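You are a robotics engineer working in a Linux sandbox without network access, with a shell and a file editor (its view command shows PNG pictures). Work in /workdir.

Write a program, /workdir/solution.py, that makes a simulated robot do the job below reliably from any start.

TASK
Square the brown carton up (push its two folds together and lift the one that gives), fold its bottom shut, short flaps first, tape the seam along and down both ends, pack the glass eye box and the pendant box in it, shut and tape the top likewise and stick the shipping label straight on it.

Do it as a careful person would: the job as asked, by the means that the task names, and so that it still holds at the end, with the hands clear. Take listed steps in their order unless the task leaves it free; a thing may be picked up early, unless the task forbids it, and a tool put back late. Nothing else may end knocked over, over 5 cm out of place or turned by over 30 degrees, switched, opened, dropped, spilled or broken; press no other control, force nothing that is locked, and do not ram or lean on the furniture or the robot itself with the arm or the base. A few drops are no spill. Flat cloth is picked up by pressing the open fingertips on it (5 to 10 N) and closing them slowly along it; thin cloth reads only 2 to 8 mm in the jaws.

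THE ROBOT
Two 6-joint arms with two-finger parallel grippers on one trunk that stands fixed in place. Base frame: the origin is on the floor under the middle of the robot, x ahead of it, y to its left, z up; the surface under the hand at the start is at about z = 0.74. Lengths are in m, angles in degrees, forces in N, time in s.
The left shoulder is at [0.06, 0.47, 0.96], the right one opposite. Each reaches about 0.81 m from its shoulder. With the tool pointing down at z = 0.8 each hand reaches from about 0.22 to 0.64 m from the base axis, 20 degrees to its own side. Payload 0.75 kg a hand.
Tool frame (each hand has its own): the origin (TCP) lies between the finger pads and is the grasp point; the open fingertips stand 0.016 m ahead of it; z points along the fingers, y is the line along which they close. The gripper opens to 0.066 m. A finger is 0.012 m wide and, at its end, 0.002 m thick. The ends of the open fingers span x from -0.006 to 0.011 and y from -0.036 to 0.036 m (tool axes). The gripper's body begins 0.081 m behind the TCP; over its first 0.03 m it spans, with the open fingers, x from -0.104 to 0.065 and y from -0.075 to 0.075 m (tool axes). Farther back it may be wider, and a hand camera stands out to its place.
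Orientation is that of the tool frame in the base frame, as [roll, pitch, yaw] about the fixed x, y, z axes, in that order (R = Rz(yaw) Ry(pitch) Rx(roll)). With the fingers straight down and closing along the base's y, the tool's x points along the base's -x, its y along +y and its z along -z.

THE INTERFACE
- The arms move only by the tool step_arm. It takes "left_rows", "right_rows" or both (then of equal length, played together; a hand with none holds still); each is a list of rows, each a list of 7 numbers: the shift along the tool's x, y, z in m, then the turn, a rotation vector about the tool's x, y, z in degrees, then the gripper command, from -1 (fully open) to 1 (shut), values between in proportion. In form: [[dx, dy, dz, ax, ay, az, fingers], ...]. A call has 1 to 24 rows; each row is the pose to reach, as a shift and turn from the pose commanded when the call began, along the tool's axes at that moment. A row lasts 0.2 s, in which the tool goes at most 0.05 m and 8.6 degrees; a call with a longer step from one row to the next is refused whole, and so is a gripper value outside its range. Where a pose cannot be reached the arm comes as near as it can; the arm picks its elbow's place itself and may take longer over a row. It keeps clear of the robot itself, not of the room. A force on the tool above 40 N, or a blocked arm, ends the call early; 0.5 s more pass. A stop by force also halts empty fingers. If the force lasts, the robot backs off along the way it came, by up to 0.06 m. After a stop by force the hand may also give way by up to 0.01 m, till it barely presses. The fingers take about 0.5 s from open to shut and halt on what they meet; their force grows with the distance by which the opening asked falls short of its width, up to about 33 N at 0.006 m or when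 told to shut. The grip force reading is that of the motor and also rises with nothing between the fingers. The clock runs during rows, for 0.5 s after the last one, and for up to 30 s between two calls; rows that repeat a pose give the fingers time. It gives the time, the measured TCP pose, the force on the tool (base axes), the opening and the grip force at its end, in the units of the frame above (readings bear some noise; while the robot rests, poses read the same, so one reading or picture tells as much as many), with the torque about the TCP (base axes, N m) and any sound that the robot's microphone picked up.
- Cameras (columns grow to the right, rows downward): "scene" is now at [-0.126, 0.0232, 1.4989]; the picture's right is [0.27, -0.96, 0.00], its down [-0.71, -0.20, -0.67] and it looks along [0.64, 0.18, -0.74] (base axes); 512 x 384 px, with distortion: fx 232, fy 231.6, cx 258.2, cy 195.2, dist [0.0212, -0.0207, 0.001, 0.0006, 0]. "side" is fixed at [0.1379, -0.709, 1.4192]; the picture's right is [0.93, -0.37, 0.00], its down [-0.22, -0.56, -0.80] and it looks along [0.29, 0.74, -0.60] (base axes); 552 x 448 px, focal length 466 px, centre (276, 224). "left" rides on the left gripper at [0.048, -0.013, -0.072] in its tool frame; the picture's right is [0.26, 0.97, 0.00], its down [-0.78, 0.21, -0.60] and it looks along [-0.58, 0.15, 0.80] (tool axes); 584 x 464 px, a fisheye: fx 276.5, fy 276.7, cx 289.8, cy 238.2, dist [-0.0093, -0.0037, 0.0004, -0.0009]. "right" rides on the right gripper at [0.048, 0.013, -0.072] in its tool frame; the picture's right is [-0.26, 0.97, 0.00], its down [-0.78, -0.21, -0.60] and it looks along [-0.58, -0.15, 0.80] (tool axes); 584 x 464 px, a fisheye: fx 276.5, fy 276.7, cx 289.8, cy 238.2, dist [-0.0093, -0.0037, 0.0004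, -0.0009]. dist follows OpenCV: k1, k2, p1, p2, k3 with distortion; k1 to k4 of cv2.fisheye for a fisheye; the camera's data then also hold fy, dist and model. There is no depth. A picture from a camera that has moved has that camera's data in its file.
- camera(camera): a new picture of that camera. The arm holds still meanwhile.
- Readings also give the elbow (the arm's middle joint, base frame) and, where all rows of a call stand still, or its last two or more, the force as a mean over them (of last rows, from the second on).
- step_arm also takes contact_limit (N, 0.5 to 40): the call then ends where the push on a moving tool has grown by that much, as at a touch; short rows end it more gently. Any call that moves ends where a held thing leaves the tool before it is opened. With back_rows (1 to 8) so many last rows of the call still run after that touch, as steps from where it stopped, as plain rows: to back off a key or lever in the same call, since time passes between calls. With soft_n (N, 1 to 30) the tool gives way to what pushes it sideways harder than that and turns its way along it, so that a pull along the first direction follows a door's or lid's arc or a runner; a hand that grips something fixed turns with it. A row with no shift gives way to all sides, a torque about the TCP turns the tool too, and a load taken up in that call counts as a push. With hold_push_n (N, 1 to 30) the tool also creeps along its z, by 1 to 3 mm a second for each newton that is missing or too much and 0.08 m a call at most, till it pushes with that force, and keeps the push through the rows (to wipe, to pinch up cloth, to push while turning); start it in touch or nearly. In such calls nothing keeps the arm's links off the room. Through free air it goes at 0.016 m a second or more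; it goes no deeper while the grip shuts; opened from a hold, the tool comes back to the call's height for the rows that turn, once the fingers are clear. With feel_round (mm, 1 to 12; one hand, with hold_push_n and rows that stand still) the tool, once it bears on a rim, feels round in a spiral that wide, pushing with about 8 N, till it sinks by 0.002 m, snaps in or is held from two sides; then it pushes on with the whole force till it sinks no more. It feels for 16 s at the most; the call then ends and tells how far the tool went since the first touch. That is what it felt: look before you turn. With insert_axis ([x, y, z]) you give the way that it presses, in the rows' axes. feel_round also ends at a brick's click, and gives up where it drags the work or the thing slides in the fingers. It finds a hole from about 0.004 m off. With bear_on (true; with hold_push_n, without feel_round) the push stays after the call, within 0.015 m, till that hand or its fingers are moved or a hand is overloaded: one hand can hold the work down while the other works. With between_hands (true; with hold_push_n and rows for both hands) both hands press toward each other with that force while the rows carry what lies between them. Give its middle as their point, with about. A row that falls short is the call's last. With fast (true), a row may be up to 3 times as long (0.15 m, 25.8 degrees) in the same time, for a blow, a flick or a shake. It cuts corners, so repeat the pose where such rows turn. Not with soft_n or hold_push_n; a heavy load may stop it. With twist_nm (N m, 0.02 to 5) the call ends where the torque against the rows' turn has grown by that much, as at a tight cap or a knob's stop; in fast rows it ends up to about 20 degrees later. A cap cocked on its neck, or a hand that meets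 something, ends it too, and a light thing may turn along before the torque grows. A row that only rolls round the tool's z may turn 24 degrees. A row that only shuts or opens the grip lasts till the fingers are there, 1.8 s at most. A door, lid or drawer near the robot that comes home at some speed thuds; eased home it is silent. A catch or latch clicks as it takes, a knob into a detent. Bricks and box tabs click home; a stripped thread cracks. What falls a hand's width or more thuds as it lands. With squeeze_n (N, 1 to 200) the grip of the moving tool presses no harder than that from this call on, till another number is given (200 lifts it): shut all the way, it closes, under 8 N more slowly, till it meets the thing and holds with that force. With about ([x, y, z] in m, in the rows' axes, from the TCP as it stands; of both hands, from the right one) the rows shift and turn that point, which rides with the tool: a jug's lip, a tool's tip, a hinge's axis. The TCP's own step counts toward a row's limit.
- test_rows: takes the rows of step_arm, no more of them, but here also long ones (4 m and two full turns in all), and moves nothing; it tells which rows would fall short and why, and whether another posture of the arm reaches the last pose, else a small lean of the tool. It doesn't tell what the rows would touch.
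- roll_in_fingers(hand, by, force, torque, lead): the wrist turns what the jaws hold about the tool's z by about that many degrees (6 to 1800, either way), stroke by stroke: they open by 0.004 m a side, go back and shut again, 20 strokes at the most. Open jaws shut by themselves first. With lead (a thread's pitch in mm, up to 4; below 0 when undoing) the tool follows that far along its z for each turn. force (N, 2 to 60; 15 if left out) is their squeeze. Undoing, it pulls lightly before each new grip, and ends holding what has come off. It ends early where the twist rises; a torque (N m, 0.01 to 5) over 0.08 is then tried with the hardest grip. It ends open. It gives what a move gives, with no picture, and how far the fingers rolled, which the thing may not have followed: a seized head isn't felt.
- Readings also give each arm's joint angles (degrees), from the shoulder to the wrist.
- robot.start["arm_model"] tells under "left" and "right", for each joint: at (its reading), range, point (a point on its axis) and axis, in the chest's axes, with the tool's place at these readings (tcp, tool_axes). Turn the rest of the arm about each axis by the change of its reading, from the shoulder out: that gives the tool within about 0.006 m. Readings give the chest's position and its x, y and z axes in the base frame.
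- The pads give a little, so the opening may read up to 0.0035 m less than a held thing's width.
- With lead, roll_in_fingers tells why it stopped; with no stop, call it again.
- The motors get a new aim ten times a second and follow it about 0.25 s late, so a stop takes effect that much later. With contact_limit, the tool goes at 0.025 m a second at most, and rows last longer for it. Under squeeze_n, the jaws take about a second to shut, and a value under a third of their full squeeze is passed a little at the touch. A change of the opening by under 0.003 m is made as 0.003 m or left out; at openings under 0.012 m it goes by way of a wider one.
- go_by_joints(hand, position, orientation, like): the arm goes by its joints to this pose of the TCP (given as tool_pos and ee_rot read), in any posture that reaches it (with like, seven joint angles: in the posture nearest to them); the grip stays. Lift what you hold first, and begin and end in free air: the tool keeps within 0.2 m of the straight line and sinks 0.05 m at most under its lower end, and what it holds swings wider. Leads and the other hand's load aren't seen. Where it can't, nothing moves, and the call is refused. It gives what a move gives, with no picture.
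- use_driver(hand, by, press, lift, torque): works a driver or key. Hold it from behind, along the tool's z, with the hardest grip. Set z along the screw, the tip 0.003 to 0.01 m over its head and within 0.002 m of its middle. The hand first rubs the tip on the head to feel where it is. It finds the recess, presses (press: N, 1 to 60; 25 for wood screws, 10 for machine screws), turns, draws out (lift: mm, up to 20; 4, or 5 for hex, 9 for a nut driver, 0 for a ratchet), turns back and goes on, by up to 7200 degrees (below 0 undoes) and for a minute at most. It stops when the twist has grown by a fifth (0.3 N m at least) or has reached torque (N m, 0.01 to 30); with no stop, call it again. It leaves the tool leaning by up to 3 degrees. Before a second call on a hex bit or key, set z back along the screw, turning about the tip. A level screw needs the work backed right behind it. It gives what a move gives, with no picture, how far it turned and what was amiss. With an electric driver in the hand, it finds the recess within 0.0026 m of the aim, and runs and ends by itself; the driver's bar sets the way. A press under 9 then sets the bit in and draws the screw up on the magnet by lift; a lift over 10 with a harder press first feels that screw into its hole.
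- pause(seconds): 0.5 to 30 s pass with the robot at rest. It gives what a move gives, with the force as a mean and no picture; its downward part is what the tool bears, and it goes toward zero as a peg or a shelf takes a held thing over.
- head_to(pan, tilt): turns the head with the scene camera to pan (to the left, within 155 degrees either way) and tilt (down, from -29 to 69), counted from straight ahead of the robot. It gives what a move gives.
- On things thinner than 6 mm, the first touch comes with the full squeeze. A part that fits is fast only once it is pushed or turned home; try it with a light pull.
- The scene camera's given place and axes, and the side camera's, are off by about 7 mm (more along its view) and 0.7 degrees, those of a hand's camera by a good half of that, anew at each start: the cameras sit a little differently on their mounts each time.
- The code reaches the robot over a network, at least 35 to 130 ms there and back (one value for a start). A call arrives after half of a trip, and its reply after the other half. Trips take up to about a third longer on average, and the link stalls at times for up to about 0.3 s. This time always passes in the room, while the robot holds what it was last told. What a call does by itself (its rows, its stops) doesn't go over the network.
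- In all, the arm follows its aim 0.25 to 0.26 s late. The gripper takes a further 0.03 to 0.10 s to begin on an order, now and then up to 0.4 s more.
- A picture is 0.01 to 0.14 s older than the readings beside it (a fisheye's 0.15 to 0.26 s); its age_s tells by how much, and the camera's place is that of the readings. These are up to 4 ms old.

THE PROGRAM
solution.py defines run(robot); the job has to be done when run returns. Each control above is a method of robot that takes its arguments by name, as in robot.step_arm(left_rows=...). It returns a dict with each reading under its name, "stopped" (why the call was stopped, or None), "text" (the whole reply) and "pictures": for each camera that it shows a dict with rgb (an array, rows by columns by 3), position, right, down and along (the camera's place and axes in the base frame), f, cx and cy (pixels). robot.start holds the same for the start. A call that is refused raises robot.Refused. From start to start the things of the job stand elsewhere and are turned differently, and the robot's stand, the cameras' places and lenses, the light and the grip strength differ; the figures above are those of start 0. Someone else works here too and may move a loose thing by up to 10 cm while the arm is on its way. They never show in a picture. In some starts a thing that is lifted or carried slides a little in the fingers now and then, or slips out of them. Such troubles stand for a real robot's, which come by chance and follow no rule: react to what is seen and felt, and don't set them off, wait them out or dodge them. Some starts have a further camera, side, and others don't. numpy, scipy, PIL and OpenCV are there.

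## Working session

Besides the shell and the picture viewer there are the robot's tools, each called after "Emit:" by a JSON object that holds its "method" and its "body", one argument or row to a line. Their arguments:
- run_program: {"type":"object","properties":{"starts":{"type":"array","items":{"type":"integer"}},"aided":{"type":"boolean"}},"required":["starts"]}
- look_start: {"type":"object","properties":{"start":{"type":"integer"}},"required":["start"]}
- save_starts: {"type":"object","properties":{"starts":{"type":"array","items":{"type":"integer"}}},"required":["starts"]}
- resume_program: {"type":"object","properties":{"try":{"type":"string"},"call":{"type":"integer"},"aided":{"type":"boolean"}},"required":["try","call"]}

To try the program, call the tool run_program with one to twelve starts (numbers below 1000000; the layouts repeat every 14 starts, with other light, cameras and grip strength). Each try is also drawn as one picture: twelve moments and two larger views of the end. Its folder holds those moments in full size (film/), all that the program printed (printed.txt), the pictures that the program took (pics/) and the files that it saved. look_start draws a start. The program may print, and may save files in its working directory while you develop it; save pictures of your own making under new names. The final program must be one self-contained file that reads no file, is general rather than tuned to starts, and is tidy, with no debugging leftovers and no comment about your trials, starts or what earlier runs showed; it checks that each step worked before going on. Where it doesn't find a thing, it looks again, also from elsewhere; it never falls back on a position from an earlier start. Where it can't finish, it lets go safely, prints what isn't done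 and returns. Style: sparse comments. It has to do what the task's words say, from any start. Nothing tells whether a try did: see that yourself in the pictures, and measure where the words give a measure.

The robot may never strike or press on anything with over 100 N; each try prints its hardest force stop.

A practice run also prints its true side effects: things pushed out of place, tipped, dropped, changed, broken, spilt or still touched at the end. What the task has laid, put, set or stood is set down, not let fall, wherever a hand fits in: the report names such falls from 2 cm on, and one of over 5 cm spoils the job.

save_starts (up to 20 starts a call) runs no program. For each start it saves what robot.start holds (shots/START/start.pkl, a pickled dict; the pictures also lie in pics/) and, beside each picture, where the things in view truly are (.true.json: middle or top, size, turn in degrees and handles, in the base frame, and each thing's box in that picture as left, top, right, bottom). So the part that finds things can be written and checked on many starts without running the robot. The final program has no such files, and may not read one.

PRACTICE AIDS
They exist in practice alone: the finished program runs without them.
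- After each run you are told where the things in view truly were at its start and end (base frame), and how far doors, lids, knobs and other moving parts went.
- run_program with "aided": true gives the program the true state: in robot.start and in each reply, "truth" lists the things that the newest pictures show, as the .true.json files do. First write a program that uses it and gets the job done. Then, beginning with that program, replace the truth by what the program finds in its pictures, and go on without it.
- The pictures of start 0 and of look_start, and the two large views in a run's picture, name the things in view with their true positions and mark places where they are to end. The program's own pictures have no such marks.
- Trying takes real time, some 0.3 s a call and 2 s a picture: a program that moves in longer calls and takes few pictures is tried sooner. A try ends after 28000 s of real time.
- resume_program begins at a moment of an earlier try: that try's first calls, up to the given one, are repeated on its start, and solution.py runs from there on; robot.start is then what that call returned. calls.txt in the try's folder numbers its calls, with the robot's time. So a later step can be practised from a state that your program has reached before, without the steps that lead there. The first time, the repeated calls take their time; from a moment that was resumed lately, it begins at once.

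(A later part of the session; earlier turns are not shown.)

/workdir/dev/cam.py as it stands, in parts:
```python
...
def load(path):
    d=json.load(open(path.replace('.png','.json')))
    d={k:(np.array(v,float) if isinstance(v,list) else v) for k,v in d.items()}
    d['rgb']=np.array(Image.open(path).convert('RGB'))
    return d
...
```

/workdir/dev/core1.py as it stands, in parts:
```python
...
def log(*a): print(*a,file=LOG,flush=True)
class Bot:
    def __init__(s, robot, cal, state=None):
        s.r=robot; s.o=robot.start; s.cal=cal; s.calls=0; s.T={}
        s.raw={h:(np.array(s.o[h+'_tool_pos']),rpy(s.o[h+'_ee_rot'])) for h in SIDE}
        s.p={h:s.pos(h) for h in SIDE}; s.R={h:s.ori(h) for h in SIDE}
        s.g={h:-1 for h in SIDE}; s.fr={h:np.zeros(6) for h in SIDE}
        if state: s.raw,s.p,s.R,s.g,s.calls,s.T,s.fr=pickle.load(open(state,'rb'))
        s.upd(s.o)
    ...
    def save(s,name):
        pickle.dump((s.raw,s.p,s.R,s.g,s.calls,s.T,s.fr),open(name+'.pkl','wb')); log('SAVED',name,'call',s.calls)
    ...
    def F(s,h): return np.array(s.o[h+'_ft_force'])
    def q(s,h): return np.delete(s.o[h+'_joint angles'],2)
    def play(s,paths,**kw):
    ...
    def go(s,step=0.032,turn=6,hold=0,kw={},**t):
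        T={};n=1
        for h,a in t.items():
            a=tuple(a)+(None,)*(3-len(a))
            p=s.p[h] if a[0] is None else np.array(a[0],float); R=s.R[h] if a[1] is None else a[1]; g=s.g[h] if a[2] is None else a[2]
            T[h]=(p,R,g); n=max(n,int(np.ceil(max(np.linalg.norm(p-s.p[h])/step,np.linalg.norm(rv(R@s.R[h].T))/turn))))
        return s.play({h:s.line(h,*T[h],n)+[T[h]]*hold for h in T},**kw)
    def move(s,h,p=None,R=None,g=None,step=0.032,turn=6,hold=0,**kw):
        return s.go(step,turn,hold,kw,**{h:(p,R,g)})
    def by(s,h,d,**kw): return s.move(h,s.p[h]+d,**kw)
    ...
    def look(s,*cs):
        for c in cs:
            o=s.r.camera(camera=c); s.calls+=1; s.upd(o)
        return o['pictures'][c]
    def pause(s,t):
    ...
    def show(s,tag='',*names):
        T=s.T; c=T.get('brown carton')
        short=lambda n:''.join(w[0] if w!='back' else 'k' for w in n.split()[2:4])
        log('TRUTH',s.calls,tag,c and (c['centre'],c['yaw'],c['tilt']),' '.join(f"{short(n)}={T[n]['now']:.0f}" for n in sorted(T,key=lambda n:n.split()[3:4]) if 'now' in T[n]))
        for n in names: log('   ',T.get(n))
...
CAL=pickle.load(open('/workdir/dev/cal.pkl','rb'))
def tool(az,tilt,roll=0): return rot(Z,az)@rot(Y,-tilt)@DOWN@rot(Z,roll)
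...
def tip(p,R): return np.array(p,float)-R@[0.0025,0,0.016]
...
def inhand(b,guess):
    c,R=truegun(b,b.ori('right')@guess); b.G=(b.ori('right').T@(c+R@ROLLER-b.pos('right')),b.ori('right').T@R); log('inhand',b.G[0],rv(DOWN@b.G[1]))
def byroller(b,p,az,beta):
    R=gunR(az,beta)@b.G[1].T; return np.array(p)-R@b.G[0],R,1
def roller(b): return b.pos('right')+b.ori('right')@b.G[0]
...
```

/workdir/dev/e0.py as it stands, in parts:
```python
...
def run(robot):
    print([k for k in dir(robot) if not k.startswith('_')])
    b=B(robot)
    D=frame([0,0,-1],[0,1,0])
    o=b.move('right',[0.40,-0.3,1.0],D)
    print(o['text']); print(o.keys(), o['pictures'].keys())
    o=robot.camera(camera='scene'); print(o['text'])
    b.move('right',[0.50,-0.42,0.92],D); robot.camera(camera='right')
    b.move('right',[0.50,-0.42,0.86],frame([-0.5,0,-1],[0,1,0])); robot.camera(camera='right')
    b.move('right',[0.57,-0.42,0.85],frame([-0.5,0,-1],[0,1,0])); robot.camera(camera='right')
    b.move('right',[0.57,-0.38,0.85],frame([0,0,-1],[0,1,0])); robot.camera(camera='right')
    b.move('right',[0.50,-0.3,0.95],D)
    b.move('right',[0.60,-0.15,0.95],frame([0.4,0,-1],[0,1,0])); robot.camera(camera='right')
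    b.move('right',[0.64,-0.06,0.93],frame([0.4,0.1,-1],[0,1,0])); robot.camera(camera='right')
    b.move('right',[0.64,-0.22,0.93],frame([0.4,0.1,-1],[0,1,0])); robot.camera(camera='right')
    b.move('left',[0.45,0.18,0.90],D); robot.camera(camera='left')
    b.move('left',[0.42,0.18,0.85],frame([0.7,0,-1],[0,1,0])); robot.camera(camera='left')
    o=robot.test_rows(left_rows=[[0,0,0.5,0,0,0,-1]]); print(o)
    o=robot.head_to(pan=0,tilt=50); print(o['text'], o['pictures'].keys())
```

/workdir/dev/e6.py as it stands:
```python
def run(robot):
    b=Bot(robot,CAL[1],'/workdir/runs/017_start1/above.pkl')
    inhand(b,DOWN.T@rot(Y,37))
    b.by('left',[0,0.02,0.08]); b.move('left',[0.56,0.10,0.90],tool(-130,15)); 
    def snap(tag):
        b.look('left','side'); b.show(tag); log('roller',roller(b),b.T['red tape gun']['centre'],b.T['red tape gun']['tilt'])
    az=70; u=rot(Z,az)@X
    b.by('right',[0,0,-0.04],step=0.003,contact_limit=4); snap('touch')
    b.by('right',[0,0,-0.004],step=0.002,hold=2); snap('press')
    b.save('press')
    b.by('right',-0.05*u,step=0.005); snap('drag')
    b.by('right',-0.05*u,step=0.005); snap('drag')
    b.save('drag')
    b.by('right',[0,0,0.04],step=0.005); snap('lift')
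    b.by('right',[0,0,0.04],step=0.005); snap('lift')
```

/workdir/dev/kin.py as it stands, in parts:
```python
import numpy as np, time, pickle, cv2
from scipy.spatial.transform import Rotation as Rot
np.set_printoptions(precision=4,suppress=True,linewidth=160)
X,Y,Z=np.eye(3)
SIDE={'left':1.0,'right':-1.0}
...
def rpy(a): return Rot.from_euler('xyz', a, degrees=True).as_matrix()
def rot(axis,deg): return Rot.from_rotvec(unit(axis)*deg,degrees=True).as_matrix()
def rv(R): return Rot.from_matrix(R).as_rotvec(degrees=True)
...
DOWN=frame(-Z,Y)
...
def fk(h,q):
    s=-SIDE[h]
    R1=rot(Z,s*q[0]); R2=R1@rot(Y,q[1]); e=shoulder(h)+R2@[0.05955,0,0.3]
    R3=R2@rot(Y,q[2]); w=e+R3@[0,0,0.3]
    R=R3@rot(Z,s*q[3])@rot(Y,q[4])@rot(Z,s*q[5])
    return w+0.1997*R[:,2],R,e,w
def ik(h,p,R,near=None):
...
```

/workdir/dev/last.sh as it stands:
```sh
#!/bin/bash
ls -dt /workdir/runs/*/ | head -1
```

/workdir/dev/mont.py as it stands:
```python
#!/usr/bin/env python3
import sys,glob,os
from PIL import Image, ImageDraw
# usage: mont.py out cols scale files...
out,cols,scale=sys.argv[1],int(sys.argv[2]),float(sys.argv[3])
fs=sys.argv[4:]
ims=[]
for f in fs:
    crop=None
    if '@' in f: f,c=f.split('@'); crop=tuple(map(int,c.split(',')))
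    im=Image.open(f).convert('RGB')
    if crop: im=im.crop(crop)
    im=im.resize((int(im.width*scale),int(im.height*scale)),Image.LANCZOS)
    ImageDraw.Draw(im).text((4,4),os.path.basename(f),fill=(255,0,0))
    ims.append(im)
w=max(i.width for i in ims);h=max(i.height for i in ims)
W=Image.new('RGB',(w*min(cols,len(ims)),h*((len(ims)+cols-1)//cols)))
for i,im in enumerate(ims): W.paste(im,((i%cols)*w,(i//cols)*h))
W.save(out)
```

View /workdir/tmp/m.png

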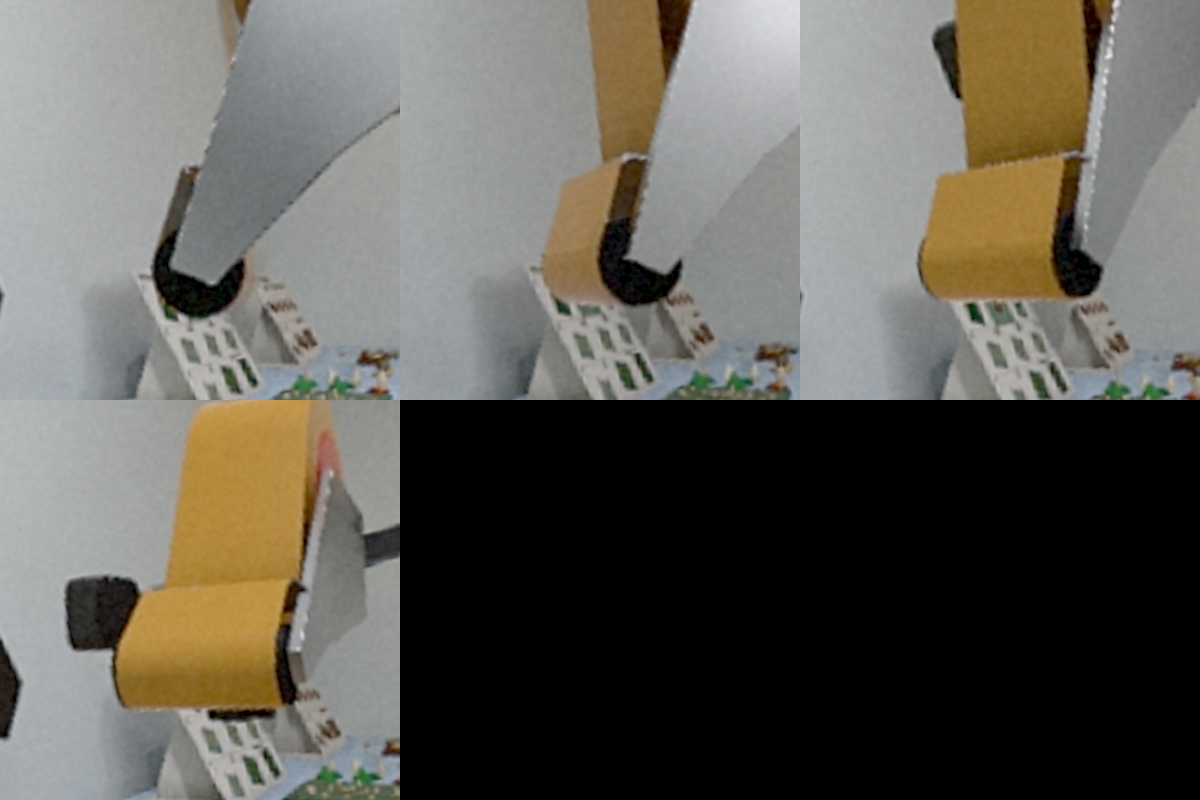

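```bash
cd /workdir; cat > dev/geo.py <<'E'
def box_points(lo,hi,gap=0.012):
    axes=[np.linspace(a,b,max(2,int(np.ceil((b-a)/gap))+1)) for a,b in zip(lo,hi)]
    P=np.stack(np.meshgrid(*axes),-1).reshape(-1,3)
    return P[(np.isclose(P,lo)|np.isclose(P,hi)).any(1)]
BODY=np.vstack([box_points(np.array(a)/1000,np.array(b)/1000,0.02) for a,b in [
    ((-28,-75,-94),(25,75,-67)),((-38,-30,-132),(15,30,-94)),((-125,-25,-130),(-60,25,-85)),((40,-28,-88),(65,28,-66)),((-22,-22,-200),(22,22,-132))]])
def finger_points(width):
    P=[]
    for t in np.linspace(0,1,6):
        for x in np.linspace(-3.5-23.5*t,8.5+21.5*t,3):
            for y in (0,2+25*t): P+=[(x,s*(width*500+y),16-61*t) for s in (-1,1)]
    return np.array(P)/1000
def hand_points(p,R,width): return p+np.vstack([BODY,finger_points(width)])@R.T
def box_distance(P,centre,R,size):
    d=np.abs((P-centre)@R)-np.array(size)/2
    return np.linalg.norm(np.maximum(d,0),axis=-1)+np.minimum(d.max(-1),0)
E
cat > dev/dry.py <<'E'
#!/usr/bin/env python3
# dry run of solution.py on an ideal robot: dry.py START|state.pkl
import sys,os,pickle,json,glob,numpy as np,traceback
os.makedirs('/workdir/tmp/dry',exist_ok=True); os.chdir('/workdir/tmp/dry')
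G={}; exec(open('/workdir/dev/geo.py').read().join(['import numpy as np\n','']),G); exec(open('/workdir/solution.py').read(),G); globals().update({k:v for k,v in G.items() if not k.startswith('__')})
start=int(sys.argv[1]); state=sys.argv[2] if len(sys.argv)>2 else None
class Fake:
    class Refused(Exception): pass
    def __init__(s):
        s.o=pickle.load(open(f'/workdir/shots/{start}/start.pkl','rb')); s.T={}
        for f in glob.glob(f'/workdir/shots/{start}/pics/*.true.json'):
            for t in json.load(open(f))['things']: s.T[t['name']]=t
        if start==1: s.T['red tape gun']={'name':'red tape gun','centre':[0.58,-0.384,0.769],'size':[0.307,0.125,0.058],'yaw':-1.0,'tilt':0,'handles':[[0.486,-0.399,0.769]]}
        s.raw={h:(np.array(s.o[h+'_tool_pos']),rpy(s.o[h+'_ee_rot'])) for h in SIDE}; s.g={h:-1 for h in SIDE}; s.n=0
        s.q={h:np.delete(s.o[h+'_joint angles'],2) for h in SIDE}
        if state:
            st=pickle.load(open('/workdir/runs/'+state,'rb')); s.raw=st[0]; s.g=st[3]; s.n=st[4]; s.T.update(st[5]); s.q={h:None for h in SIDE}
        s.start=s.read(); s.n-=1
    def read(s):
        s.n+=1; o=dict(s.o); o.update(stopped=None,text='',truth=list(s.T.values()))
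        for h,(p,R) in s.raw.items():
            s.q[h]=ik(h,p,R,s.q[h]); o[h+'_tool_pos']=p; o[h+'_ee_rot']=Rot.from_matrix(R).as_euler('xyz',degrees=True); o[h+'_joint angles']=np.insert(s.q[h],2,0)
        o['pictures']={c:o['pictures'].get(c,o['pictures']['scene']) for c in('left','right','scene','side')}
        return o
    def step_arm(s,**kw):
        worst={}; P={}
        n=len(kw.get('left_rows') or kw.get('right_rows')); base=dict(s.raw)
        for i in range(n):
            for h in SIDE:
                if h+'_rows' in kw:
                    r=kw[h+'_rows'][i]; p0,R0=base[h]; p=p0+R0@r[:3]; R=R0@Rot.from_rotvec(r[3:6],degrees=True).as_matrix()
                    w=rv(s.raw[h][1].T@R)
                    if np.linalg.norm(p-s.raw[h][0])>0.05 or (np.linalg.norm(w)>8.6): print(s.n+1,h,'ROW TOO LONG',i,p-s.raw[h][0],w)
                    s.raw[h]=(p,R); s.g[h]=r[6]; q=ik(h,p,R,s.q[h])
                    if np.abs(q-s.q[h]).max()>25: print(s.n+1,h,'joint jump',q.round())
                    s.q[h]=q
                c=CAL[start][h]; p,R,e,w=fk(h,s.q[h]+c[:6]); P[h]=hand_points(p+c[12:]/1000,R,0.033*(1-s.g[h]))
                if h+'_rows' not in kw: continue
                d={'table':P[h][:,2].min()-0.74}
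                for k,t in s.T.items():
                    if 'size' in t and len(t['size'])==3 and 'carton' not in k and not(h=='right' and 'gun' in k): d[k]=box_distance(P[h],t['centre'],rot(Z,t['yaw']),t['size']).min()
                for k,v in d.items(): worst[h,k]=min(worst.get((h,k),1),v)
            worst['both','hands']=min(worst.get(('both','hands'),1),np.linalg.norm(P['left'][:,None]-P['right'],axis=-1).min()-0.01)
        for k,v in worst.items():
            if v<0.01: print(s.n+1,*k,round(v*1000))
        return s.read()
    def camera(s,camera): return s.read()
    def pause(s,seconds): return s.read()
    def head_to(s,**k): return s.read()
try: G['run'](Fake()); print('dry ok')
except Exception as e: print('DRY FAIL',repr(e),[f.lineno for f in traceback.extract_tb(e.__traceback__) if f.name=='run'],traceback.extract_tb(e.__traceback__)[-1]); os.system('tail -1 log.txt')
E
cat > dev/mk.sh <<'E'
#!/bin/bash
# mk.sh X.py START [state.pkl]
cd /workdir/dev; cat kin.py geo.py core1.py $1 > ../solution.py
cat >> ../solution.py <<'F'
_run=run
def run(robot):
    if type(robot).__name__=='Fake': return _run(robot)
    try: _run(robot)
    except Exception as e:
        import traceback; log('ERROR',repr(e),[f.lineno for f in traceback.extract_tb(e.__traceback__)])
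F
rm -f ../tmp/m.png; shift; [ -n "$1" ] && python3 dry.py $@
E
cat > dev/lg.sh <<'E'
#!/bin/bash
d=$(/workdir/dev/last.sh); echo $d; cut -c1-${1:-170} $d/log.txt
E
chmod +x dev/*.sh
sed -i "s/b.move('left',\[0.56,0.10,0.90\],tool(-130,15));/b.move('left',[0.44,0.13,0.93],tool(-100,35));/" dev/e6.py; dev/mk.sh e6.py 1 017_start1/above.pkl
```

```text
32 left red tape gun 2
33 left red tape gun 1
dry ok
```

Emit:
{"method": "resume_program", "body": {
  "try": "017_start1",
  "call": 31,
  "aided": true
}}

```text
start 1: the program ran to its end; ended at 63 s after 20 calls; force stops 0; side effects: parcel gun is still touched; picture: runs/019_start1/film.png
truly, at the start (base frame, m): brown carton middle [0.39, -0.009, 0.742], turned -88.0 degrees; glass eye box middle [0.313, 0.257, 0.765], turned 107.0 degrees; brown carton inside top [0.352, -0.01, 0.836], turned -88.0 degrees; pendant box middle [0.423, 0.271, 0.76], turned -88.0 degrees; shipping label middle [0.579, 0.175, 0.815], turned -74.0 degrees; brown carton left bottom flap middle [0.303, 0.001, 0.749], turned to 0.0 degrees (shut 90.0, open 0.0); brown carton front bottom flap middle [0.299, -0.012, 0.742], turned to 0.0 degrees (shut 90.0, open 0.0); brown carton left wall middle [0.389, 0.004, 0.749], turned to 2.0 degrees (shut 90.0, open 0.0); brown carton back bottom flap middle [0.306, -0.197, 0.752], turned to 0.0 degrees (shut 90.0, open 0.0); brown carton back wall middle [0.396, -0.193, 0.752], turned to 178.0 degrees (shut 90.0, open 0.0); brown carton left top flap middle [0.475, 0.007, 0.749], turned to 0.0 degrees (shut 90.0, open 0.0); brown carton front top flap middle [0.48, -0.005, 0.742], turned to 0.0 degrees (shut 90.0, open 0.0); brown carton back top flap middle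 [0.486, -0.19, 0.752], turned to 0.0 degrees (shut 90.0, open 0.0); label feeder middle [0.604, 0.182, 0.777], turned -74.0 degrees
truly, at the end (base frame, m): brown carton middle [0.39, -0.009, 0.742], turned -88.0 degrees; glass eye box middle [0.33, 0.245, 0.765], turned 108.0 degrees; brown carton inside top [0.352, -0.01, 0.836], turned -88.0 degrees; pendant box middle [0.423, 0.271, 0.76], turned -88.0 degrees; shipping label middle [0.579, 0.175, 0.815], turned -74.0 degrees; red tape gun middle [0.333, -0.128, 0.966], turned 71.0 degrees; brown carton left top flap middle [0.475, 0.007, 0.749], turned to 0.0 degrees (shut 90.0, open 0.0); brown carton left wall middle [0.389, 0.004, 0.749], turned to 2.0 degrees (shut 90.0, open 0.0); label feeder middle [0.604, 0.182, 0.777], turned -74.0 degrees; brown carton front top flap middle [0.48, -0.006, 0.742], turned to 0.0 degrees (shut 90.0, open 0.0); brown carton back bottom flap middle [0.306, -0.197, 0.752], turned to 0.0 degrees (shut 90.0, open 0.0); brown carton back wall middle [0.396, -0.193, 0.752], turned to 178.0 degrees (shut 90.0, open 0.0); brown carton left bottom flap middle [0.303, 0.001, 0.749], turned to 0.0 degrees (shut 90.0, open 0.0); brown carton front bottom flap middle [0.299, -0.012, 0.742], turned to 0.0 degrees (shut 90.0, open 0.0); brown carton back top flap middle [0.486, -0.19, 0.752], turned to 0.0 degrees (shut 90.0, open 0.0); leaflet middle [0.795, -0.019, 0.873], turned -88.0 degrees
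truly, parts that move: brown carton left bottom flap turns from 90 (shut) to 0 (open) degrees: 0 at the start, 0 to 0 on the way, 0 at the end; brown carton front bottom flap turns from 90 (shut) to 0 (open) degrees: 0 at the start, 0 to 0 on the way, 0 at the end; brown carton left wall turns from 90 (shut) to 0 (open) degrees: 2 at the start, 2 to 2 on the way, 2 at the end; brown carton back bottom flap turns from 90 (shut) to 0 (open) degrees: 0 at the start, 0 to 0 on the way, 0 at the end; brown carton back wall turns from 90 (shut) to 0 (open) degrees: 178 at the start, 178 to 178 on the way, 178 at the end; brown carton left top flap turns from 90 (shut) to 0 (open) degrees: 0 at the start, 0 to 0 on the way, 0 at the end; brown carton front top flap turns from 90 (shut) to 0 (open) degrees: 0 at the start, 0 to 0 on the way, 0 at the end; brown carton back top flap turns from 90 (shut) to 0 (open) degrees: 0 at the start, 0 to 0 on the way, 0 at the end
```

```bash
cd /workdir; d=$(dev/last.sh); cat $d/log.txt | sed 's/lb=.*rt=[-0-9]*//' | cut -c1-160;  python3 dev/mont.py tmp/m.png 3 1 $(ls $d/pics/0*_side.png | tail -n 6 | sed 's/$/@120,0,520,340/')
```

```text
inhand [-0.1711 -0.0377  0.1164] [ 0.5012 36.9346 -0.9379]
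32 44 l [0.391 0.156 0.892] e [-4  1 -1] [0 1 0] F [ 3 -2 -3] w 66.1
33 46 l [0.44 0.13 0.93] e [-4  3  1] [0 0 0] F [-4  2 -1] w 66.1
34 50 r [ 0.335 -0.08   0.926] e [0 0 0] [-2  0  1] F [ 1  1 -1] w 21.7 stopped in row 11 (right hand): TOUCH
TRUTH 36 touch ([0.39, -0.009, 0.742], -88.0, 0)  lw=2 kw=178 rw=2
roller [0.3853 0.0398 0.7608] [0.361, -0.027, 0.895] 90
37 51 r [ 0.335 -0.08   0.922] e [ 0 -2  2] [-1  0  2] F [1 0 2] w 21.7
TRUTH 39 press ([0.39, -0.009, 0.742], -88.0, 0)  lw=2 kw=178 rw=2
roller [0.386  0.0401 0.7607] [0.361, -0.029, 0.894] 90
SAVED press call 39
40 54 r [ 0.318 -0.127  0.922] e [ 3 -3  2] [-1  0  1] F [ 3  3 -2] w 21.7
TRUTH 42 drag ([0.39, -0.009, 0.742], -88.0, 0)  lw=2 kw=178 rw=2
roller [ 0.3718 -0.0077  0.7615] [0.347, -0.077, 0.895] 90
43 57 r [ 0.301 -0.174  0.922] e [ 3 -4  4] [-1  0  1] F [ 4  2 -3] w 21.7
TRUTH 45 drag ([0.39, -0.009, 0.742], -88.0, 0)  lw=2 kw=178 rw=2
roller [ 0.3552 -0.0558  0.7629] [0.331, -0.125, 0.896] 90
SAVED drag call 45
46 60 r [ 0.301 -0.174  0.962] e [ 3 -6 -3] [-3  2  0] F [ 1  0 -8] w 21.7
TRUTH 48 lift ([0.39, -0.009, 0.742], -88.0, 0)  lw=2 kw=178 rw=2
roller [ 0.3509 -0.0651  0.7896] [0.331, -0.128, 0.927] 91
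49 62 r [ 0.301 -0.174  1.002] e [ 5 -6 -3] [-4  2  0] F [ 0  0 -7] w 21.7
TRUTH 51 lift ([0.39, -0.009, 0.742], -88.0, 0)  lw=2 kw=178 rw=2
roller [ 0.3541 -0.0667  0.8283] [0.333, -0.128, 0.966] 91
```

View /workdir/tmp/m.png

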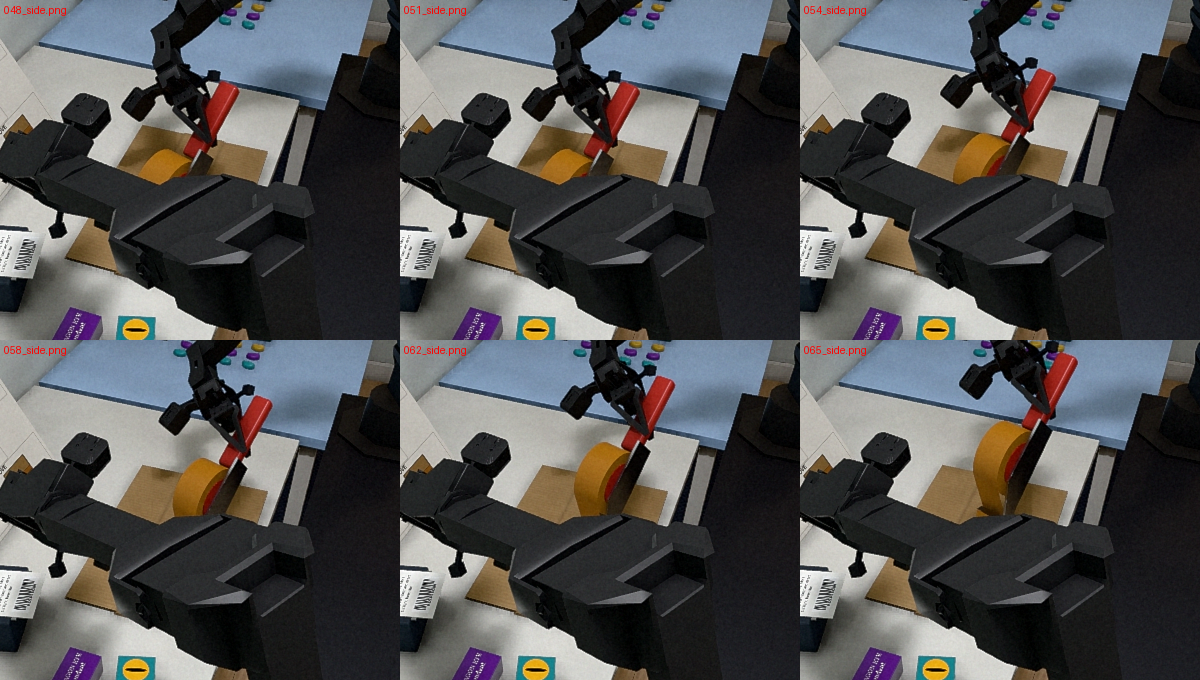

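```bash
cd /workdir; d=$(dev/last.sh); python3 dev/mont.py tmp/m.png 3 0.8 $(ls $d/pics/0*_left.png | tail -n 6)
```

```text
(no output)
```

View /workdir/tmp/m.png

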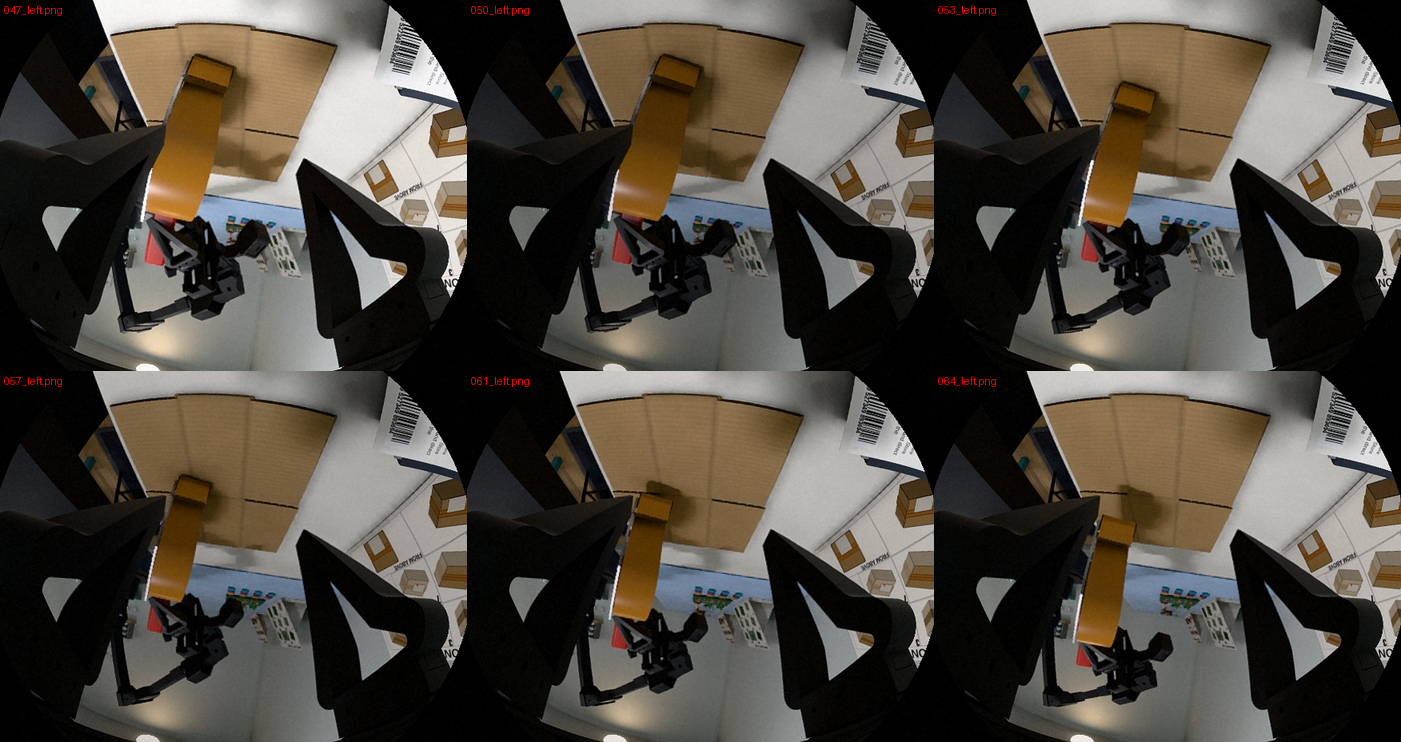

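```bash
cd /workdir; cat > dev/e6.py <<'E'
def run(robot):
    b=Bot(robot,CAL[1],'/workdir/runs/019_start1/press.pkl')
    inhand(b,DOWN.T@rot(Y,37))
    def snap(tag):
        b.look('left'); inhand(b,b.G[1]); log(tag,'roller',roller(b),b.T['brown carton']['centre'])
    az=70; u=rot(Z,az)@X
    b.by('right',[0,0,-0.012],step=0.002,hold=5); snap('press')
    b.by('right',-0.05*u,step=0.005); snap('drag')
    b.by('right',[0,0,0.04],step=0.005); snap('lift')
    b.save('lift')
    for beta,x in ((15,0.44),(65,0.33)):
        b.move('right',*byroller(b,[x,0.05,0.81],az,beta),step=0.02,turn=4)
        b.by('right',[0,0,-0.05],step=0.003,contact_limit=4)
        b.by('right',[0,0,-0.012],step=0.002,hold=5)
        b.by('right',-0.05*u,step=0.005); snap('drag')
        b.by('right',[0,0,0.04],step=0.005); snap('lift')
E
dev/mk.sh e6.py 1 019_start1/press.pkl
```

```text
dry ok
```

Emit:
{"method": "resume_program", "body": {
  "try": "019_start1",
  "call": 39,
  "aided": true
}}

```text
start 1: the program ran to its end; ended at 90 s after 20 calls; force stops 0; side effects: parcel gun is still touched; picture: runs/020_start1/film.png
truly, at the start (base frame, m): brown carton middle [0.39, -0.009, 0.742], turned -88.0 degrees; glass eye box middle [0.313, 0.257, 0.765], turned 107.0 degrees; brown carton inside top [0.352, -0.01, 0.836], turned -88.0 degrees; pendant box middle [0.423, 0.271, 0.76], turned -88.0 degrees; shipping label middle [0.579, 0.175, 0.815], turned -74.0 degrees; brown carton left bottom flap middle [0.303, 0.001, 0.749], turned to 0.0 degrees (shut 90.0, open 0.0); brown carton front bottom flap middle [0.299, -0.012, 0.742], turned to 0.0 degrees (shut 90.0, open 0.0); brown carton left wall middle [0.389, 0.004, 0.749], turned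 to 2.0 degrees (shut 90.0, open 0.0); brown carton back bottom flap middle [0.306, -0.197, 0.752], turned to 0.0 degrees (shut 90.0, open 0.0); brown carton back wall middle [0.396, -0.193, 0.752], turned to 178.0 degrees (shut 90.0, open 0.0); brown carton left top flap middle [0.475, 0.007, 0.749], turned to 0.0 degrees (shut 90.0, open 0.0); brown carton front top flap middle [0.48, -0.005, 0.742], turned to 0.0 degrees (shut 90.0, open 0.0); brown carton back top flap middle [0.486, -0.19, 0.752], turned to 0.0 degrees (shut 90.0, open 0.0); label feeder middle [0.604, 0.182, 0.777], turned -74.0 degrees
truly, at the end (base frame, m): brown carton middle [0.39, -0.009, 0.742], turned -88.0 degrees; glass eye box middle [0.33, 0.245, 0.765], turned 108.0 degrees; brown carton inside top [0.352, -0.01, 0.836], turned -88.0 degrees; pendant box middle [0.423, 0.271, 0.76], turned -88.0 degrees; shipping label middle [0.579, 0.175, 0.815], turned -74.0 degrees; red tape gun middle [0.309, -0.022, 0.931], turned 68.0 degrees; brown carton left top flap middle [0.475, 0.007, 0.749], turned to 0.2 degrees (shut 90.0, open 0.0); brown carton left wall middle [0.389, 0.004, 0.749], turned to 2.0 degrees (shut 90.0, open 0.0); label feeder middle [0.604, 0.182, 0.777], turned -74.0 degrees; brown carton front top flap middle [0.48, -0.006, 0.742], turned to 0.0 degrees (shut 90.0, open 0.0); brown carton left bottom flap middle [0.303, 0.001, 0.749], turned to 0.3 degrees (shut 90.0, open 0.0); brown carton front bottom flap middle [0.3, -0.012, 0.742], turned to 0.0 degrees (shut 90.0, open 0.0); brown carton back bottom flap middle [0.306, -0.197, 0.752], turned to 0.0 degrees (shut 90.0, open 0.0); brown carton back wall middle [0.396, -0.193, 0.752], turned to 178.0 degrees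 (shut 90.0, open 0.0); brown carton back top flap middle [0.486, -0.19, 0.752], turned to 0.0 degrees (shut 90.0, open 0.0); leaflet middle [0.795, -0.019, 0.873], turned -88.0 degrees
truly, parts that move: brown carton left bottom flap turns from 90 (shut) to 0 (open) degrees: 0 at the start, 0 to 0.3 on the way, 0.3 at the end; brown carton front bottom flap turns from 90 (shut) to 0 (open) degrees: 0 at the start, 0 to 0 on the way, 0 at the end; brown carton left wall turns from 90 (shut) to 0 (open) degrees: 2 at the start, 2 to 2 on the way, 2 at the end; brown carton back bottom flap turns from 90 (shut) to 0 (open) degrees: 0 at the start, 0 to 0 on the way, 0 at the end; brown carton back wall turns from 90 (shut) to 0 (open) degrees: 178 at the start, 178 to 178 on the way, 178 at the end; brown carton left top flap turns from 90 (shut) to 0 (open) degrees: 0 at the start, 0 to 0.3 on the way, 0.2 at the end; brown carton front top flap turns from 90 (shut) to 0 (open) degrees: 0 at the start, 0 to 0 on the way, 0 at the end; brown carton back top flap turns from 90 (shut) to 0 (open) degrees: 0 at the start, 0 to 0 on the way, 0 at the end
```

```bash
cd /workdir; d=$(dev/last.sh); dev/lg.sh;  python3 dev/mont.py tmp/m.png 4 1 $(ls $d/pics/0*_left.png | tail -n 7 | sed 's/$/@120,0,440,300/')
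```

```text
/workdir/runs/020_start1/
inhand [-0.1715 -0.0366  0.1157] [ 0.1147 36.7341 -0.3651]
40 55 r [ 0.335 -0.08   0.91 ] e [ 1 -3  8] [ 0 -1  2] F [0 0 5] w 21.7
inhand [-0.1714 -0.0351  0.1161] [-0.4871 36.9052  0.281 ]
press roller [0.3904 0.0444 0.7605] [0.39, -0.009, 0.742]
42 57 r [ 0.318 -0.127  0.91 ] e [ 3 -3  7] [ 1 -1  2] F [4 3 0] w 21.7
inhand [-0.172  -0.0321  0.1162] [ 0.5991 36.8193  0.6848]
drag roller [0.376  0.0006 0.7617] [0.39, -0.009, 0.742]
44 60 r [ 0.318 -0.127  0.95 ] e [ 2 -6 -5] [-3  2  0] F [ 1  1 -7] w 21.7
inhand [-0.1718 -0.0352  0.1161] [ 0.8589 36.6808 -0.3919]
lift roller [ 0.3684 -0.017   0.7763] [0.39, -0.009, 0.742]
SAVED lift call 45
46 62 r [ 0.365 -0.126  0.897] e [ 0 -5 -1] [-4  2  1] F [-4 -1 -3] w 21.7
47 66 r [ 0.367 -0.131  0.852] e [0 0 0] [-1  0  1] F [ 3  1 -2] w 21.7 stopped in row 17 (right hand): TOUCH
48 69 r [ 0.367 -0.131  0.84 ] e [ 3 -4  6] [ 0 -1  1] F [-3  0  4] w 21.7
49 72 r [ 0.35  -0.178  0.84 ] e [ 3 -3  5] [ 0 -1  1] F [ 4  2 -2] w 21.7
inhand [-0.1715 -0.0317  0.1166] [ 1.4858 36.8414  0.521 ]
drag roller [ 0.4246 -0.002   0.7625] [0.39, -0.009, 0.742]
51 74 r [ 0.35  -0.178  0.88 ] e [ 1 -6 -3] [-3  3  1] F [ 4  2 -8] w 21.7
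inhand [-0.1724 -0.0335  0.1157] [ 0.6195 36.6363  0.2497]
lift roller [ 0.4207 -0.0119  0.7781] [0.39, -0.009, 0.742]
53 78 r [0.301 0.001 1.012] e [ 2 -4 -8] [-3  1  0] F [-5 -4 -5] w 21.7
54 81 r [ 0.302 -0.004  0.966] e [0 0 0] [-2  1  1] F [-2 -2 -1] w 21.7 stopped in row 16 (right hand): TOUCH
55 84 r [ 0.302 -0.004  0.954] e [-2 -1  9] [0 1 2] F [2 1 9] w 21.7
56 87 r [ 0.285 -0.051  0.954] e [ 1 -2  9] [1 0 2] F [3 4 4] w 21.7
inhand [-0.1741 -0.0317  0.1145] [ 0.5076 35.9037  0.8408]
drag roller [0.3165 0.0005 0.7615] [0.39, -0.009, 0.742]
58 90 r [ 0.285 -0.051  0.994] e [ 4 -5 -8] [-4  2  0] F [ 0  1 -7] w 21.7
inhand [-0.1741 -0.0345  0.1135] [-0.9596 35.9168  0.2274]
lift roller [ 0.314  -0.0222  0.7795] [0.39, -0.009, 0.742]
```

View /workdir/tmp/m.png

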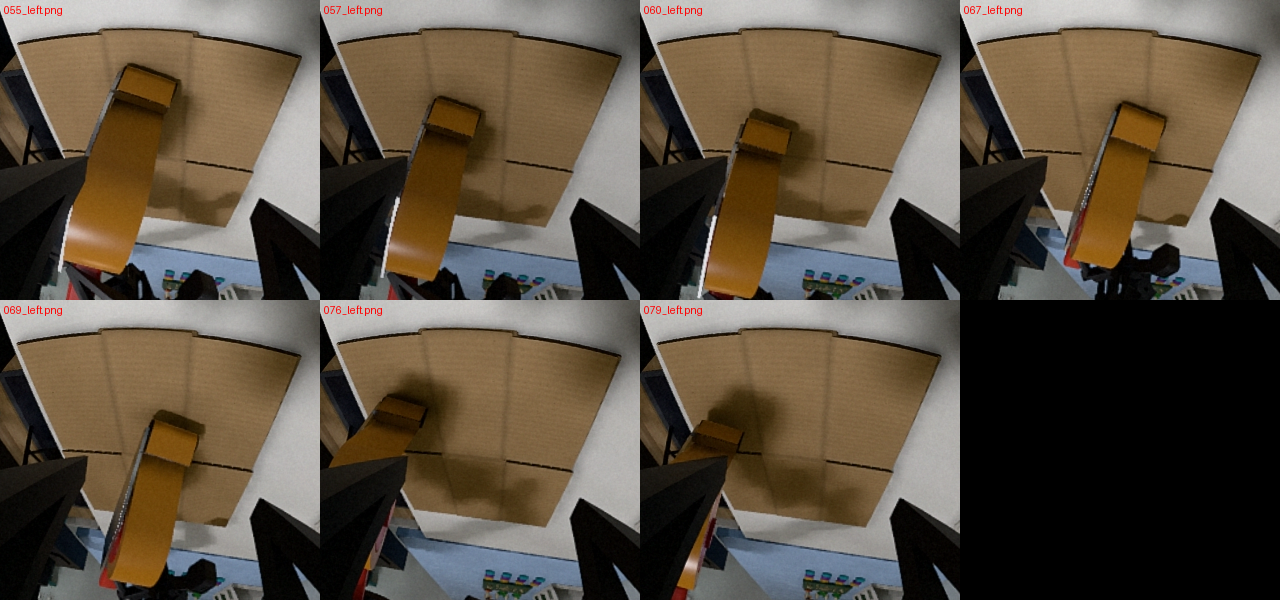

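```bash
cd /workdir
cat > dev/e6.py <<'E'
def run(robot):
    b=Bot(robot,CAL[1],'/workdir/runs/020_start1/lift.pkl')
    inhand(b,DOWN.T@rot(Y,37))
    def snap(tag):
        b.look('left'); log(tag,'roller',roller(b),b.T['brown carton']['centre'])
    az=0; u=rot(Z,az)@X
    b.move('left',[0.36,0.13,0.92],tool(-90,45))
    b.by('right',[0,-0.05,0.05])
    for beta,y in ((95,-0.04),(118,-0.10),(134,-0.16)):
        b.move('right',*byroller(b,[0.33,y,0.81],az,beta),step=0.02,turn=4)
        b.by('right',[0,0,-0.05],step=0.003,contact_limit=4)
        b.by('right',[0,0,-0.012],step=0.002,hold=5)
        b.by('right',-0.04*u,step=0.005); snap('drag')
        b.by('right',[0,0,0.04],step=0.005); snap('lift')
E
dev/mk.sh e6.py 1 020_start1/lift.pkl
```

```text
dry ok
```

Emit:
{"method": "resume_program", "body": {
  "try": "020_start1",
  "call": 45,
  "aided": true
}}

```text
start 1: the program ran to its end; ended at 107 s after 23 calls; force stops 0; side effects: parcel gun is still touched; picture: runs/021_start1/film.png
truly, at the start (base frame, m): brown carton middle [0.39, -0.009, 0.742], turned -88.0 degrees; glass eye box middle [0.313, 0.257, 0.765], turned 107.0 degrees; brown carton inside top [0.352, -0.01, 0.836], turned -88.0 degrees; pendant box middle [0.423, 0.271, 0.76], turned -88.0 degrees; shipping label middle [0.579, 0.175, 0.815], turned -74.0 degrees; brown carton left bottom flap middle [0.303, 0.001, 0.749], turned to 0.0 degrees (shut 90.0, open 0.0); brown carton front bottom flap middle [0.299, -0.012, 0.742], turned to 0.0 degrees (shut 90.0, open 0.0); brown carton left wall middle [0.389, 0.004, 0.749], turned to 2.0 degrees (shut 90.0, open 0.0); brown carton back bottom flap middle [0.306, -0.197, 0.752], turned to 0.0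 degrees (shut 90.0, open 0.0); brown carton back wall middle [0.396, -0.193, 0.752], turned to 178.0 degrees (shut 90.0, open 0.0); brown carton left top flap middle [0.475, 0.007, 0.749], turned to 0.0 degrees (shut 90.0, open 0.0); brown carton front top flap middle [0.48, -0.005, 0.742], turned to 0.0 degrees (shut 90.0, open 0.0); brown carton back top flap middle [0.486, -0.19, 0.752], turned to 0.0 degrees (shut 90.0, open 0.0); label feeder middle [0.604, 0.182, 0.777], turned -74.0 degrees
truly, at the end (base frame, m): brown carton middle [0.389, -0.009, 0.742], turned -88.0 degrees; glass eye box middle [0.33, 0.245, 0.765], turned 108.0 degrees; brown carton inside top [0.352, -0.01, 0.836], turned -88.0 degrees; pendant box middle [0.423, 0.271, 0.76], turned -88.0 degrees; shipping label middle [0.579, 0.175, 0.815], turned -74.0 degrees; red tape gun middle [0.436, -0.164, 0.858], turned -177.0 degrees; brown carton back top flap middle [0.485, -0.19, 0.752], turned to 0.3 degrees (shut 90.0, open 0.0); brown carton back wall middle [0.395, -0.193, 0.752], turned to 178.0 degrees (shut 90.0, open 0.0); brown carton left wall middle [0.389, 0.004, 0.749], turned to 2.0 degrees (shut 90.0, open 0.0); brown carton left bottom flap middle [0.303, 0.001, 0.749], turned to 0.3 degrees (shut 90.0, open 0.0); brown carton front top flap middle [0.479, -0.006, 0.742], turned to 0.0 degrees (shut 90.0, open 0.0); brown carton left top flap middle [0.475, 0.007, 0.749], turned to 0.0 degrees (shut 90.0, open 0.0); brown carton back bottom flap middle [0.305, -0.196, 0.752], turned to 0.4 degrees (shut 90.0, open 0.0); brown carton front bottom flap middle [0.299, -0.012, 0.742], turned to 0.0 degrees (shut 90.0, open 0.0); label feeder middle [0.604, 0.182, 0.777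], turned -74.0 degrees; leaflet middle [0.795, -0.019, 0.873], turned -88.0 degrees
truly, parts that move: brown carton left bottom flap turns from 90 (shut) to 0 (open) degrees: 0 at the start, 0 to 0.4 on the way, 0.3 at the end; brown carton front bottom flap turns from 90 (shut) to 0 (open) degrees: 0 at the start, 0 to 0 on the way, 0 at the end; brown carton left wall turns from 90 (shut) to 0 (open) degrees: 2 at the start, 2 to 2 on the way, 2 at the end; brown carton back bottom flap turns from 90 (shut) to 0 (open) degrees: 0 at the start, 0 to 0.4 on the way, 0.4 at the end; brown carton back wall turns from 90 (shut) to 0 (open) degrees: 178 at the start, 178 to 178 on the way, 178 at the end; brown carton left top flap turns from 90 (shut) to 0 (open) degrees: 0 at the start, 0 to 0 on the way, 0 at the end; brown carton front top flap turns from 90 (shut) to 0 (open) degrees: 0 at the start, 0 to 0 on the way, 0 at the end; brown carton back top flap turns from 90 (shut) to 0 (open) degrees: 0 at the start, 0 to 0.3 on the way, 0.3 at the end
```

```bash
cd /workdir; d=$(dev/last.sh); dev/lg.sh;  python3 dev/mont.py tmp/m.png 3 1 $(ls $d/pics/0*_left.png | tail -n 6 | sed 's/$/@120,60,440,360/')
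```

```text
/workdir/runs/021_start1/
inhand [-0.1719 -0.0351  0.1158] [ 0.8571 36.6808 -0.3922]
46 61 l [0.36 0.13 0.92] e [-4  3 -1] [ 1  0 -1] F [ 4 -3 -1] w 66.1
47 62 r [ 0.318 -0.177  1.   ] e [ 5 -4 -2] [-3  2  0] F [ 5  2 -5] w 21.7
48 67 r [ 0.383 -0.03   1.013] e [ 1 -4 -6] [-2  1  1] F [-4 -3 -4] w 21.7
49 72 r [ 0.382 -0.034  0.964] e [0 0 0] [-2  2  0] F [-1  0  0] w 21.7 stopped in row 17 (right hand): TOUCH
50 75 r [ 0.382 -0.034  0.952] e [ 4 -3 11] [-1  3 -1] F [2 1 8] w 21.7
51 77 r [ 0.342 -0.034  0.952] e [ 5 -4  9] [-1  3 -1] F [4 3 5] w 21.7
drag roller [ 0.2853 -0.0495  0.7612] [0.39, -0.009, 0.742]
53 79 r [ 0.342 -0.034  0.992] e [  1  -4 -10] [-3  2  1] F [ 1  0 -7] w 21.7
lift roller [ 0.285  -0.0593  0.7819] [0.39, -0.009, 0.742]
55 82 r [ 0.458 -0.09   0.977] e [ 3 -5 -5] [-2  0  1] F [-5 -3 -3] w 21.7
56 86 r [ 0.458 -0.09   0.927] e [ 2 -4 -1] [-2  1  0] F [-1  0  0] w 21.7
57 88 r [ 0.458 -0.09   0.915] e [ 2 -3  5] [-2  3 -1] F [ 1 -1  4] w 21.7
58 91 r [ 0.418 -0.09   0.915] e [ 3 -4  0] [-2  4 -1] F [5 2 0] w 22.0
drag roller [ 0.2823 -0.1084  0.7576] [0.39, -0.009, 0.742]
60 93 r [ 0.418 -0.09   0.955] e [ 2 -3 -8] [-2  1  1] F [ 1  1 -8] w 21.7
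lift roller [ 0.2889 -0.1124  0.7827] [0.39, -0.009, 0.742]
62 95 r [ 0.499 -0.15   0.935] e [ 4 -4 -3] [-2  0  1] F [-6 -2 -3] w 21.7
63 99 r [ 0.503 -0.154  0.896] e [0 0 0] [-2  1  0] F [-3 -1  0] w 21.7 stopped in row 15 (right hand): TOUCH
64 102 r [ 0.503 -0.154  0.884] e [ 4 -2 10] [-1  2  0] F [-4 -2 10] w 21.7
65 104 r [ 0.463 -0.154  0.884] e [11 -6 14] [ 0 -1  0] F [8 1 6] w 21.7
drag roller [ 0.3072 -0.1701  0.7692] [0.389, -0.009, 0.745]
67 106 r [ 0.463 -0.154  0.924] e [ 3 -3 -9] [-2  1  1] F [ 2  1 -7] w 21.7
lift roller [ 0.2946 -0.1744  0.7928] [0.389, -0.009, 0.742]
```

View /workdir/tmp/m.png

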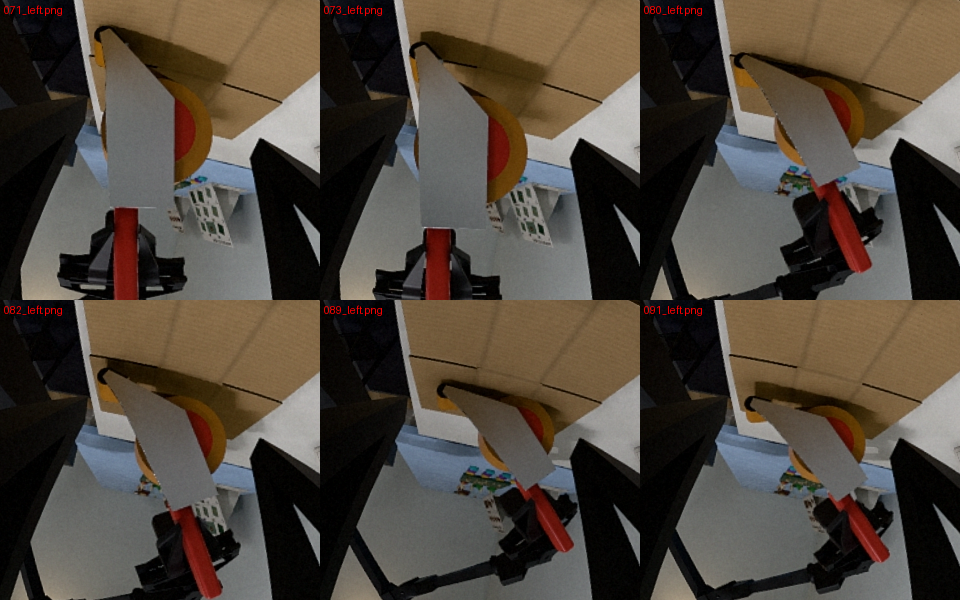

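```bash
cd /workdir
cat > dev/e7.py <<'E'
def run(robot):
    b=Bot(robot,CAL[1],'/workdir/runs/011_start1/free.pkl'); b.show()
    T=b.T; L=np.array(T['brown carton left wall']['centre']); Rr=np.array(T['brown carton right wall']['centre'])
    c=(L+Rr)/2; Q=rot(Z,T['brown carton']['yaw']+90)
    def hands(c,Q,ang,gap,g=-0.7):
        out={}
        for h,s in SIDE.items():
            R=Q@rot(Y,ang-45)@tool(-90*s,62); out[h]=(tip(c+Q@[0,s*gap,0],R),R,g)
        return out
    b.go(**hands(c+[0,0,0.12],Q,0,0.16)); b.go(**hands(c+[0,0,0.01],Q,0,0.135))
    b.go(step=0.005,**hands(c+[0,0,0.01],Q,0,0.108)); b.look('scene'); b.show('touch')
    b.go(step=0.005,hold=3,**hands(c+[0,0,0.01],Q,0,0.094)); b.look('scene'); b.show('squeeze')
    b.save('squeeze')
    goal=np.array([0.37,-0.06,0]); P=[]
    for t in np.linspace(0,1,5)[1:]: P.append(hands(c+[0,0,0.01+0.025*t],Q,0,0.094))
    for t in np.linspace(0,1,25)[1:]:
        a=np.radians(90*t); p=c*(1-t)+goal*t; p[2]=0.74+0.025+0.137*np.sin(a)+0.105*np.cos(a)+0.01*np.sin(a)
        P.append(hands(p,Q,90*t,0.094))
    b.play({h:[q[h] for q in P[:16]] for h in SIDE}); b.look('scene'); b.show('half')
    b.play({h:[q[h] for q in P[16:]] for h in SIDE}); b.look('scene'); b.show('up','brown carton')
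    p[2]=0.877; b.go(step=0.005,**hands(p,Q,90,0.094)); b.look('scene'); b.show('down','brown carton')
    b.go(step=0.005,**hands(p,Q,90,0.14)); b.go(**hands(p+[0,0,0.1],Q,45,0.2)); b.look('scene'); b.show('free','brown carton')
    b.save('stood')
E
dev/mk.sh e7.py 1 011_start1/free.pkl
```

```text
TRUTH 54  ([0.394, 0.0, 0.742], -88.0, 0) lb=-0 fb=0 kb=0 rb=0 lt=1 ft=0 kt=0 rt=0 lw=78 kw=102 rw=78
DRY FAIL RuntimeError('limit left [0.383  0.1669 0.9481] [  27.928     6.0622  131.1219  109.9788   39.2439 -176.6181]') [201, 185] <FrameSummary file <string>, line 88 in play>
```

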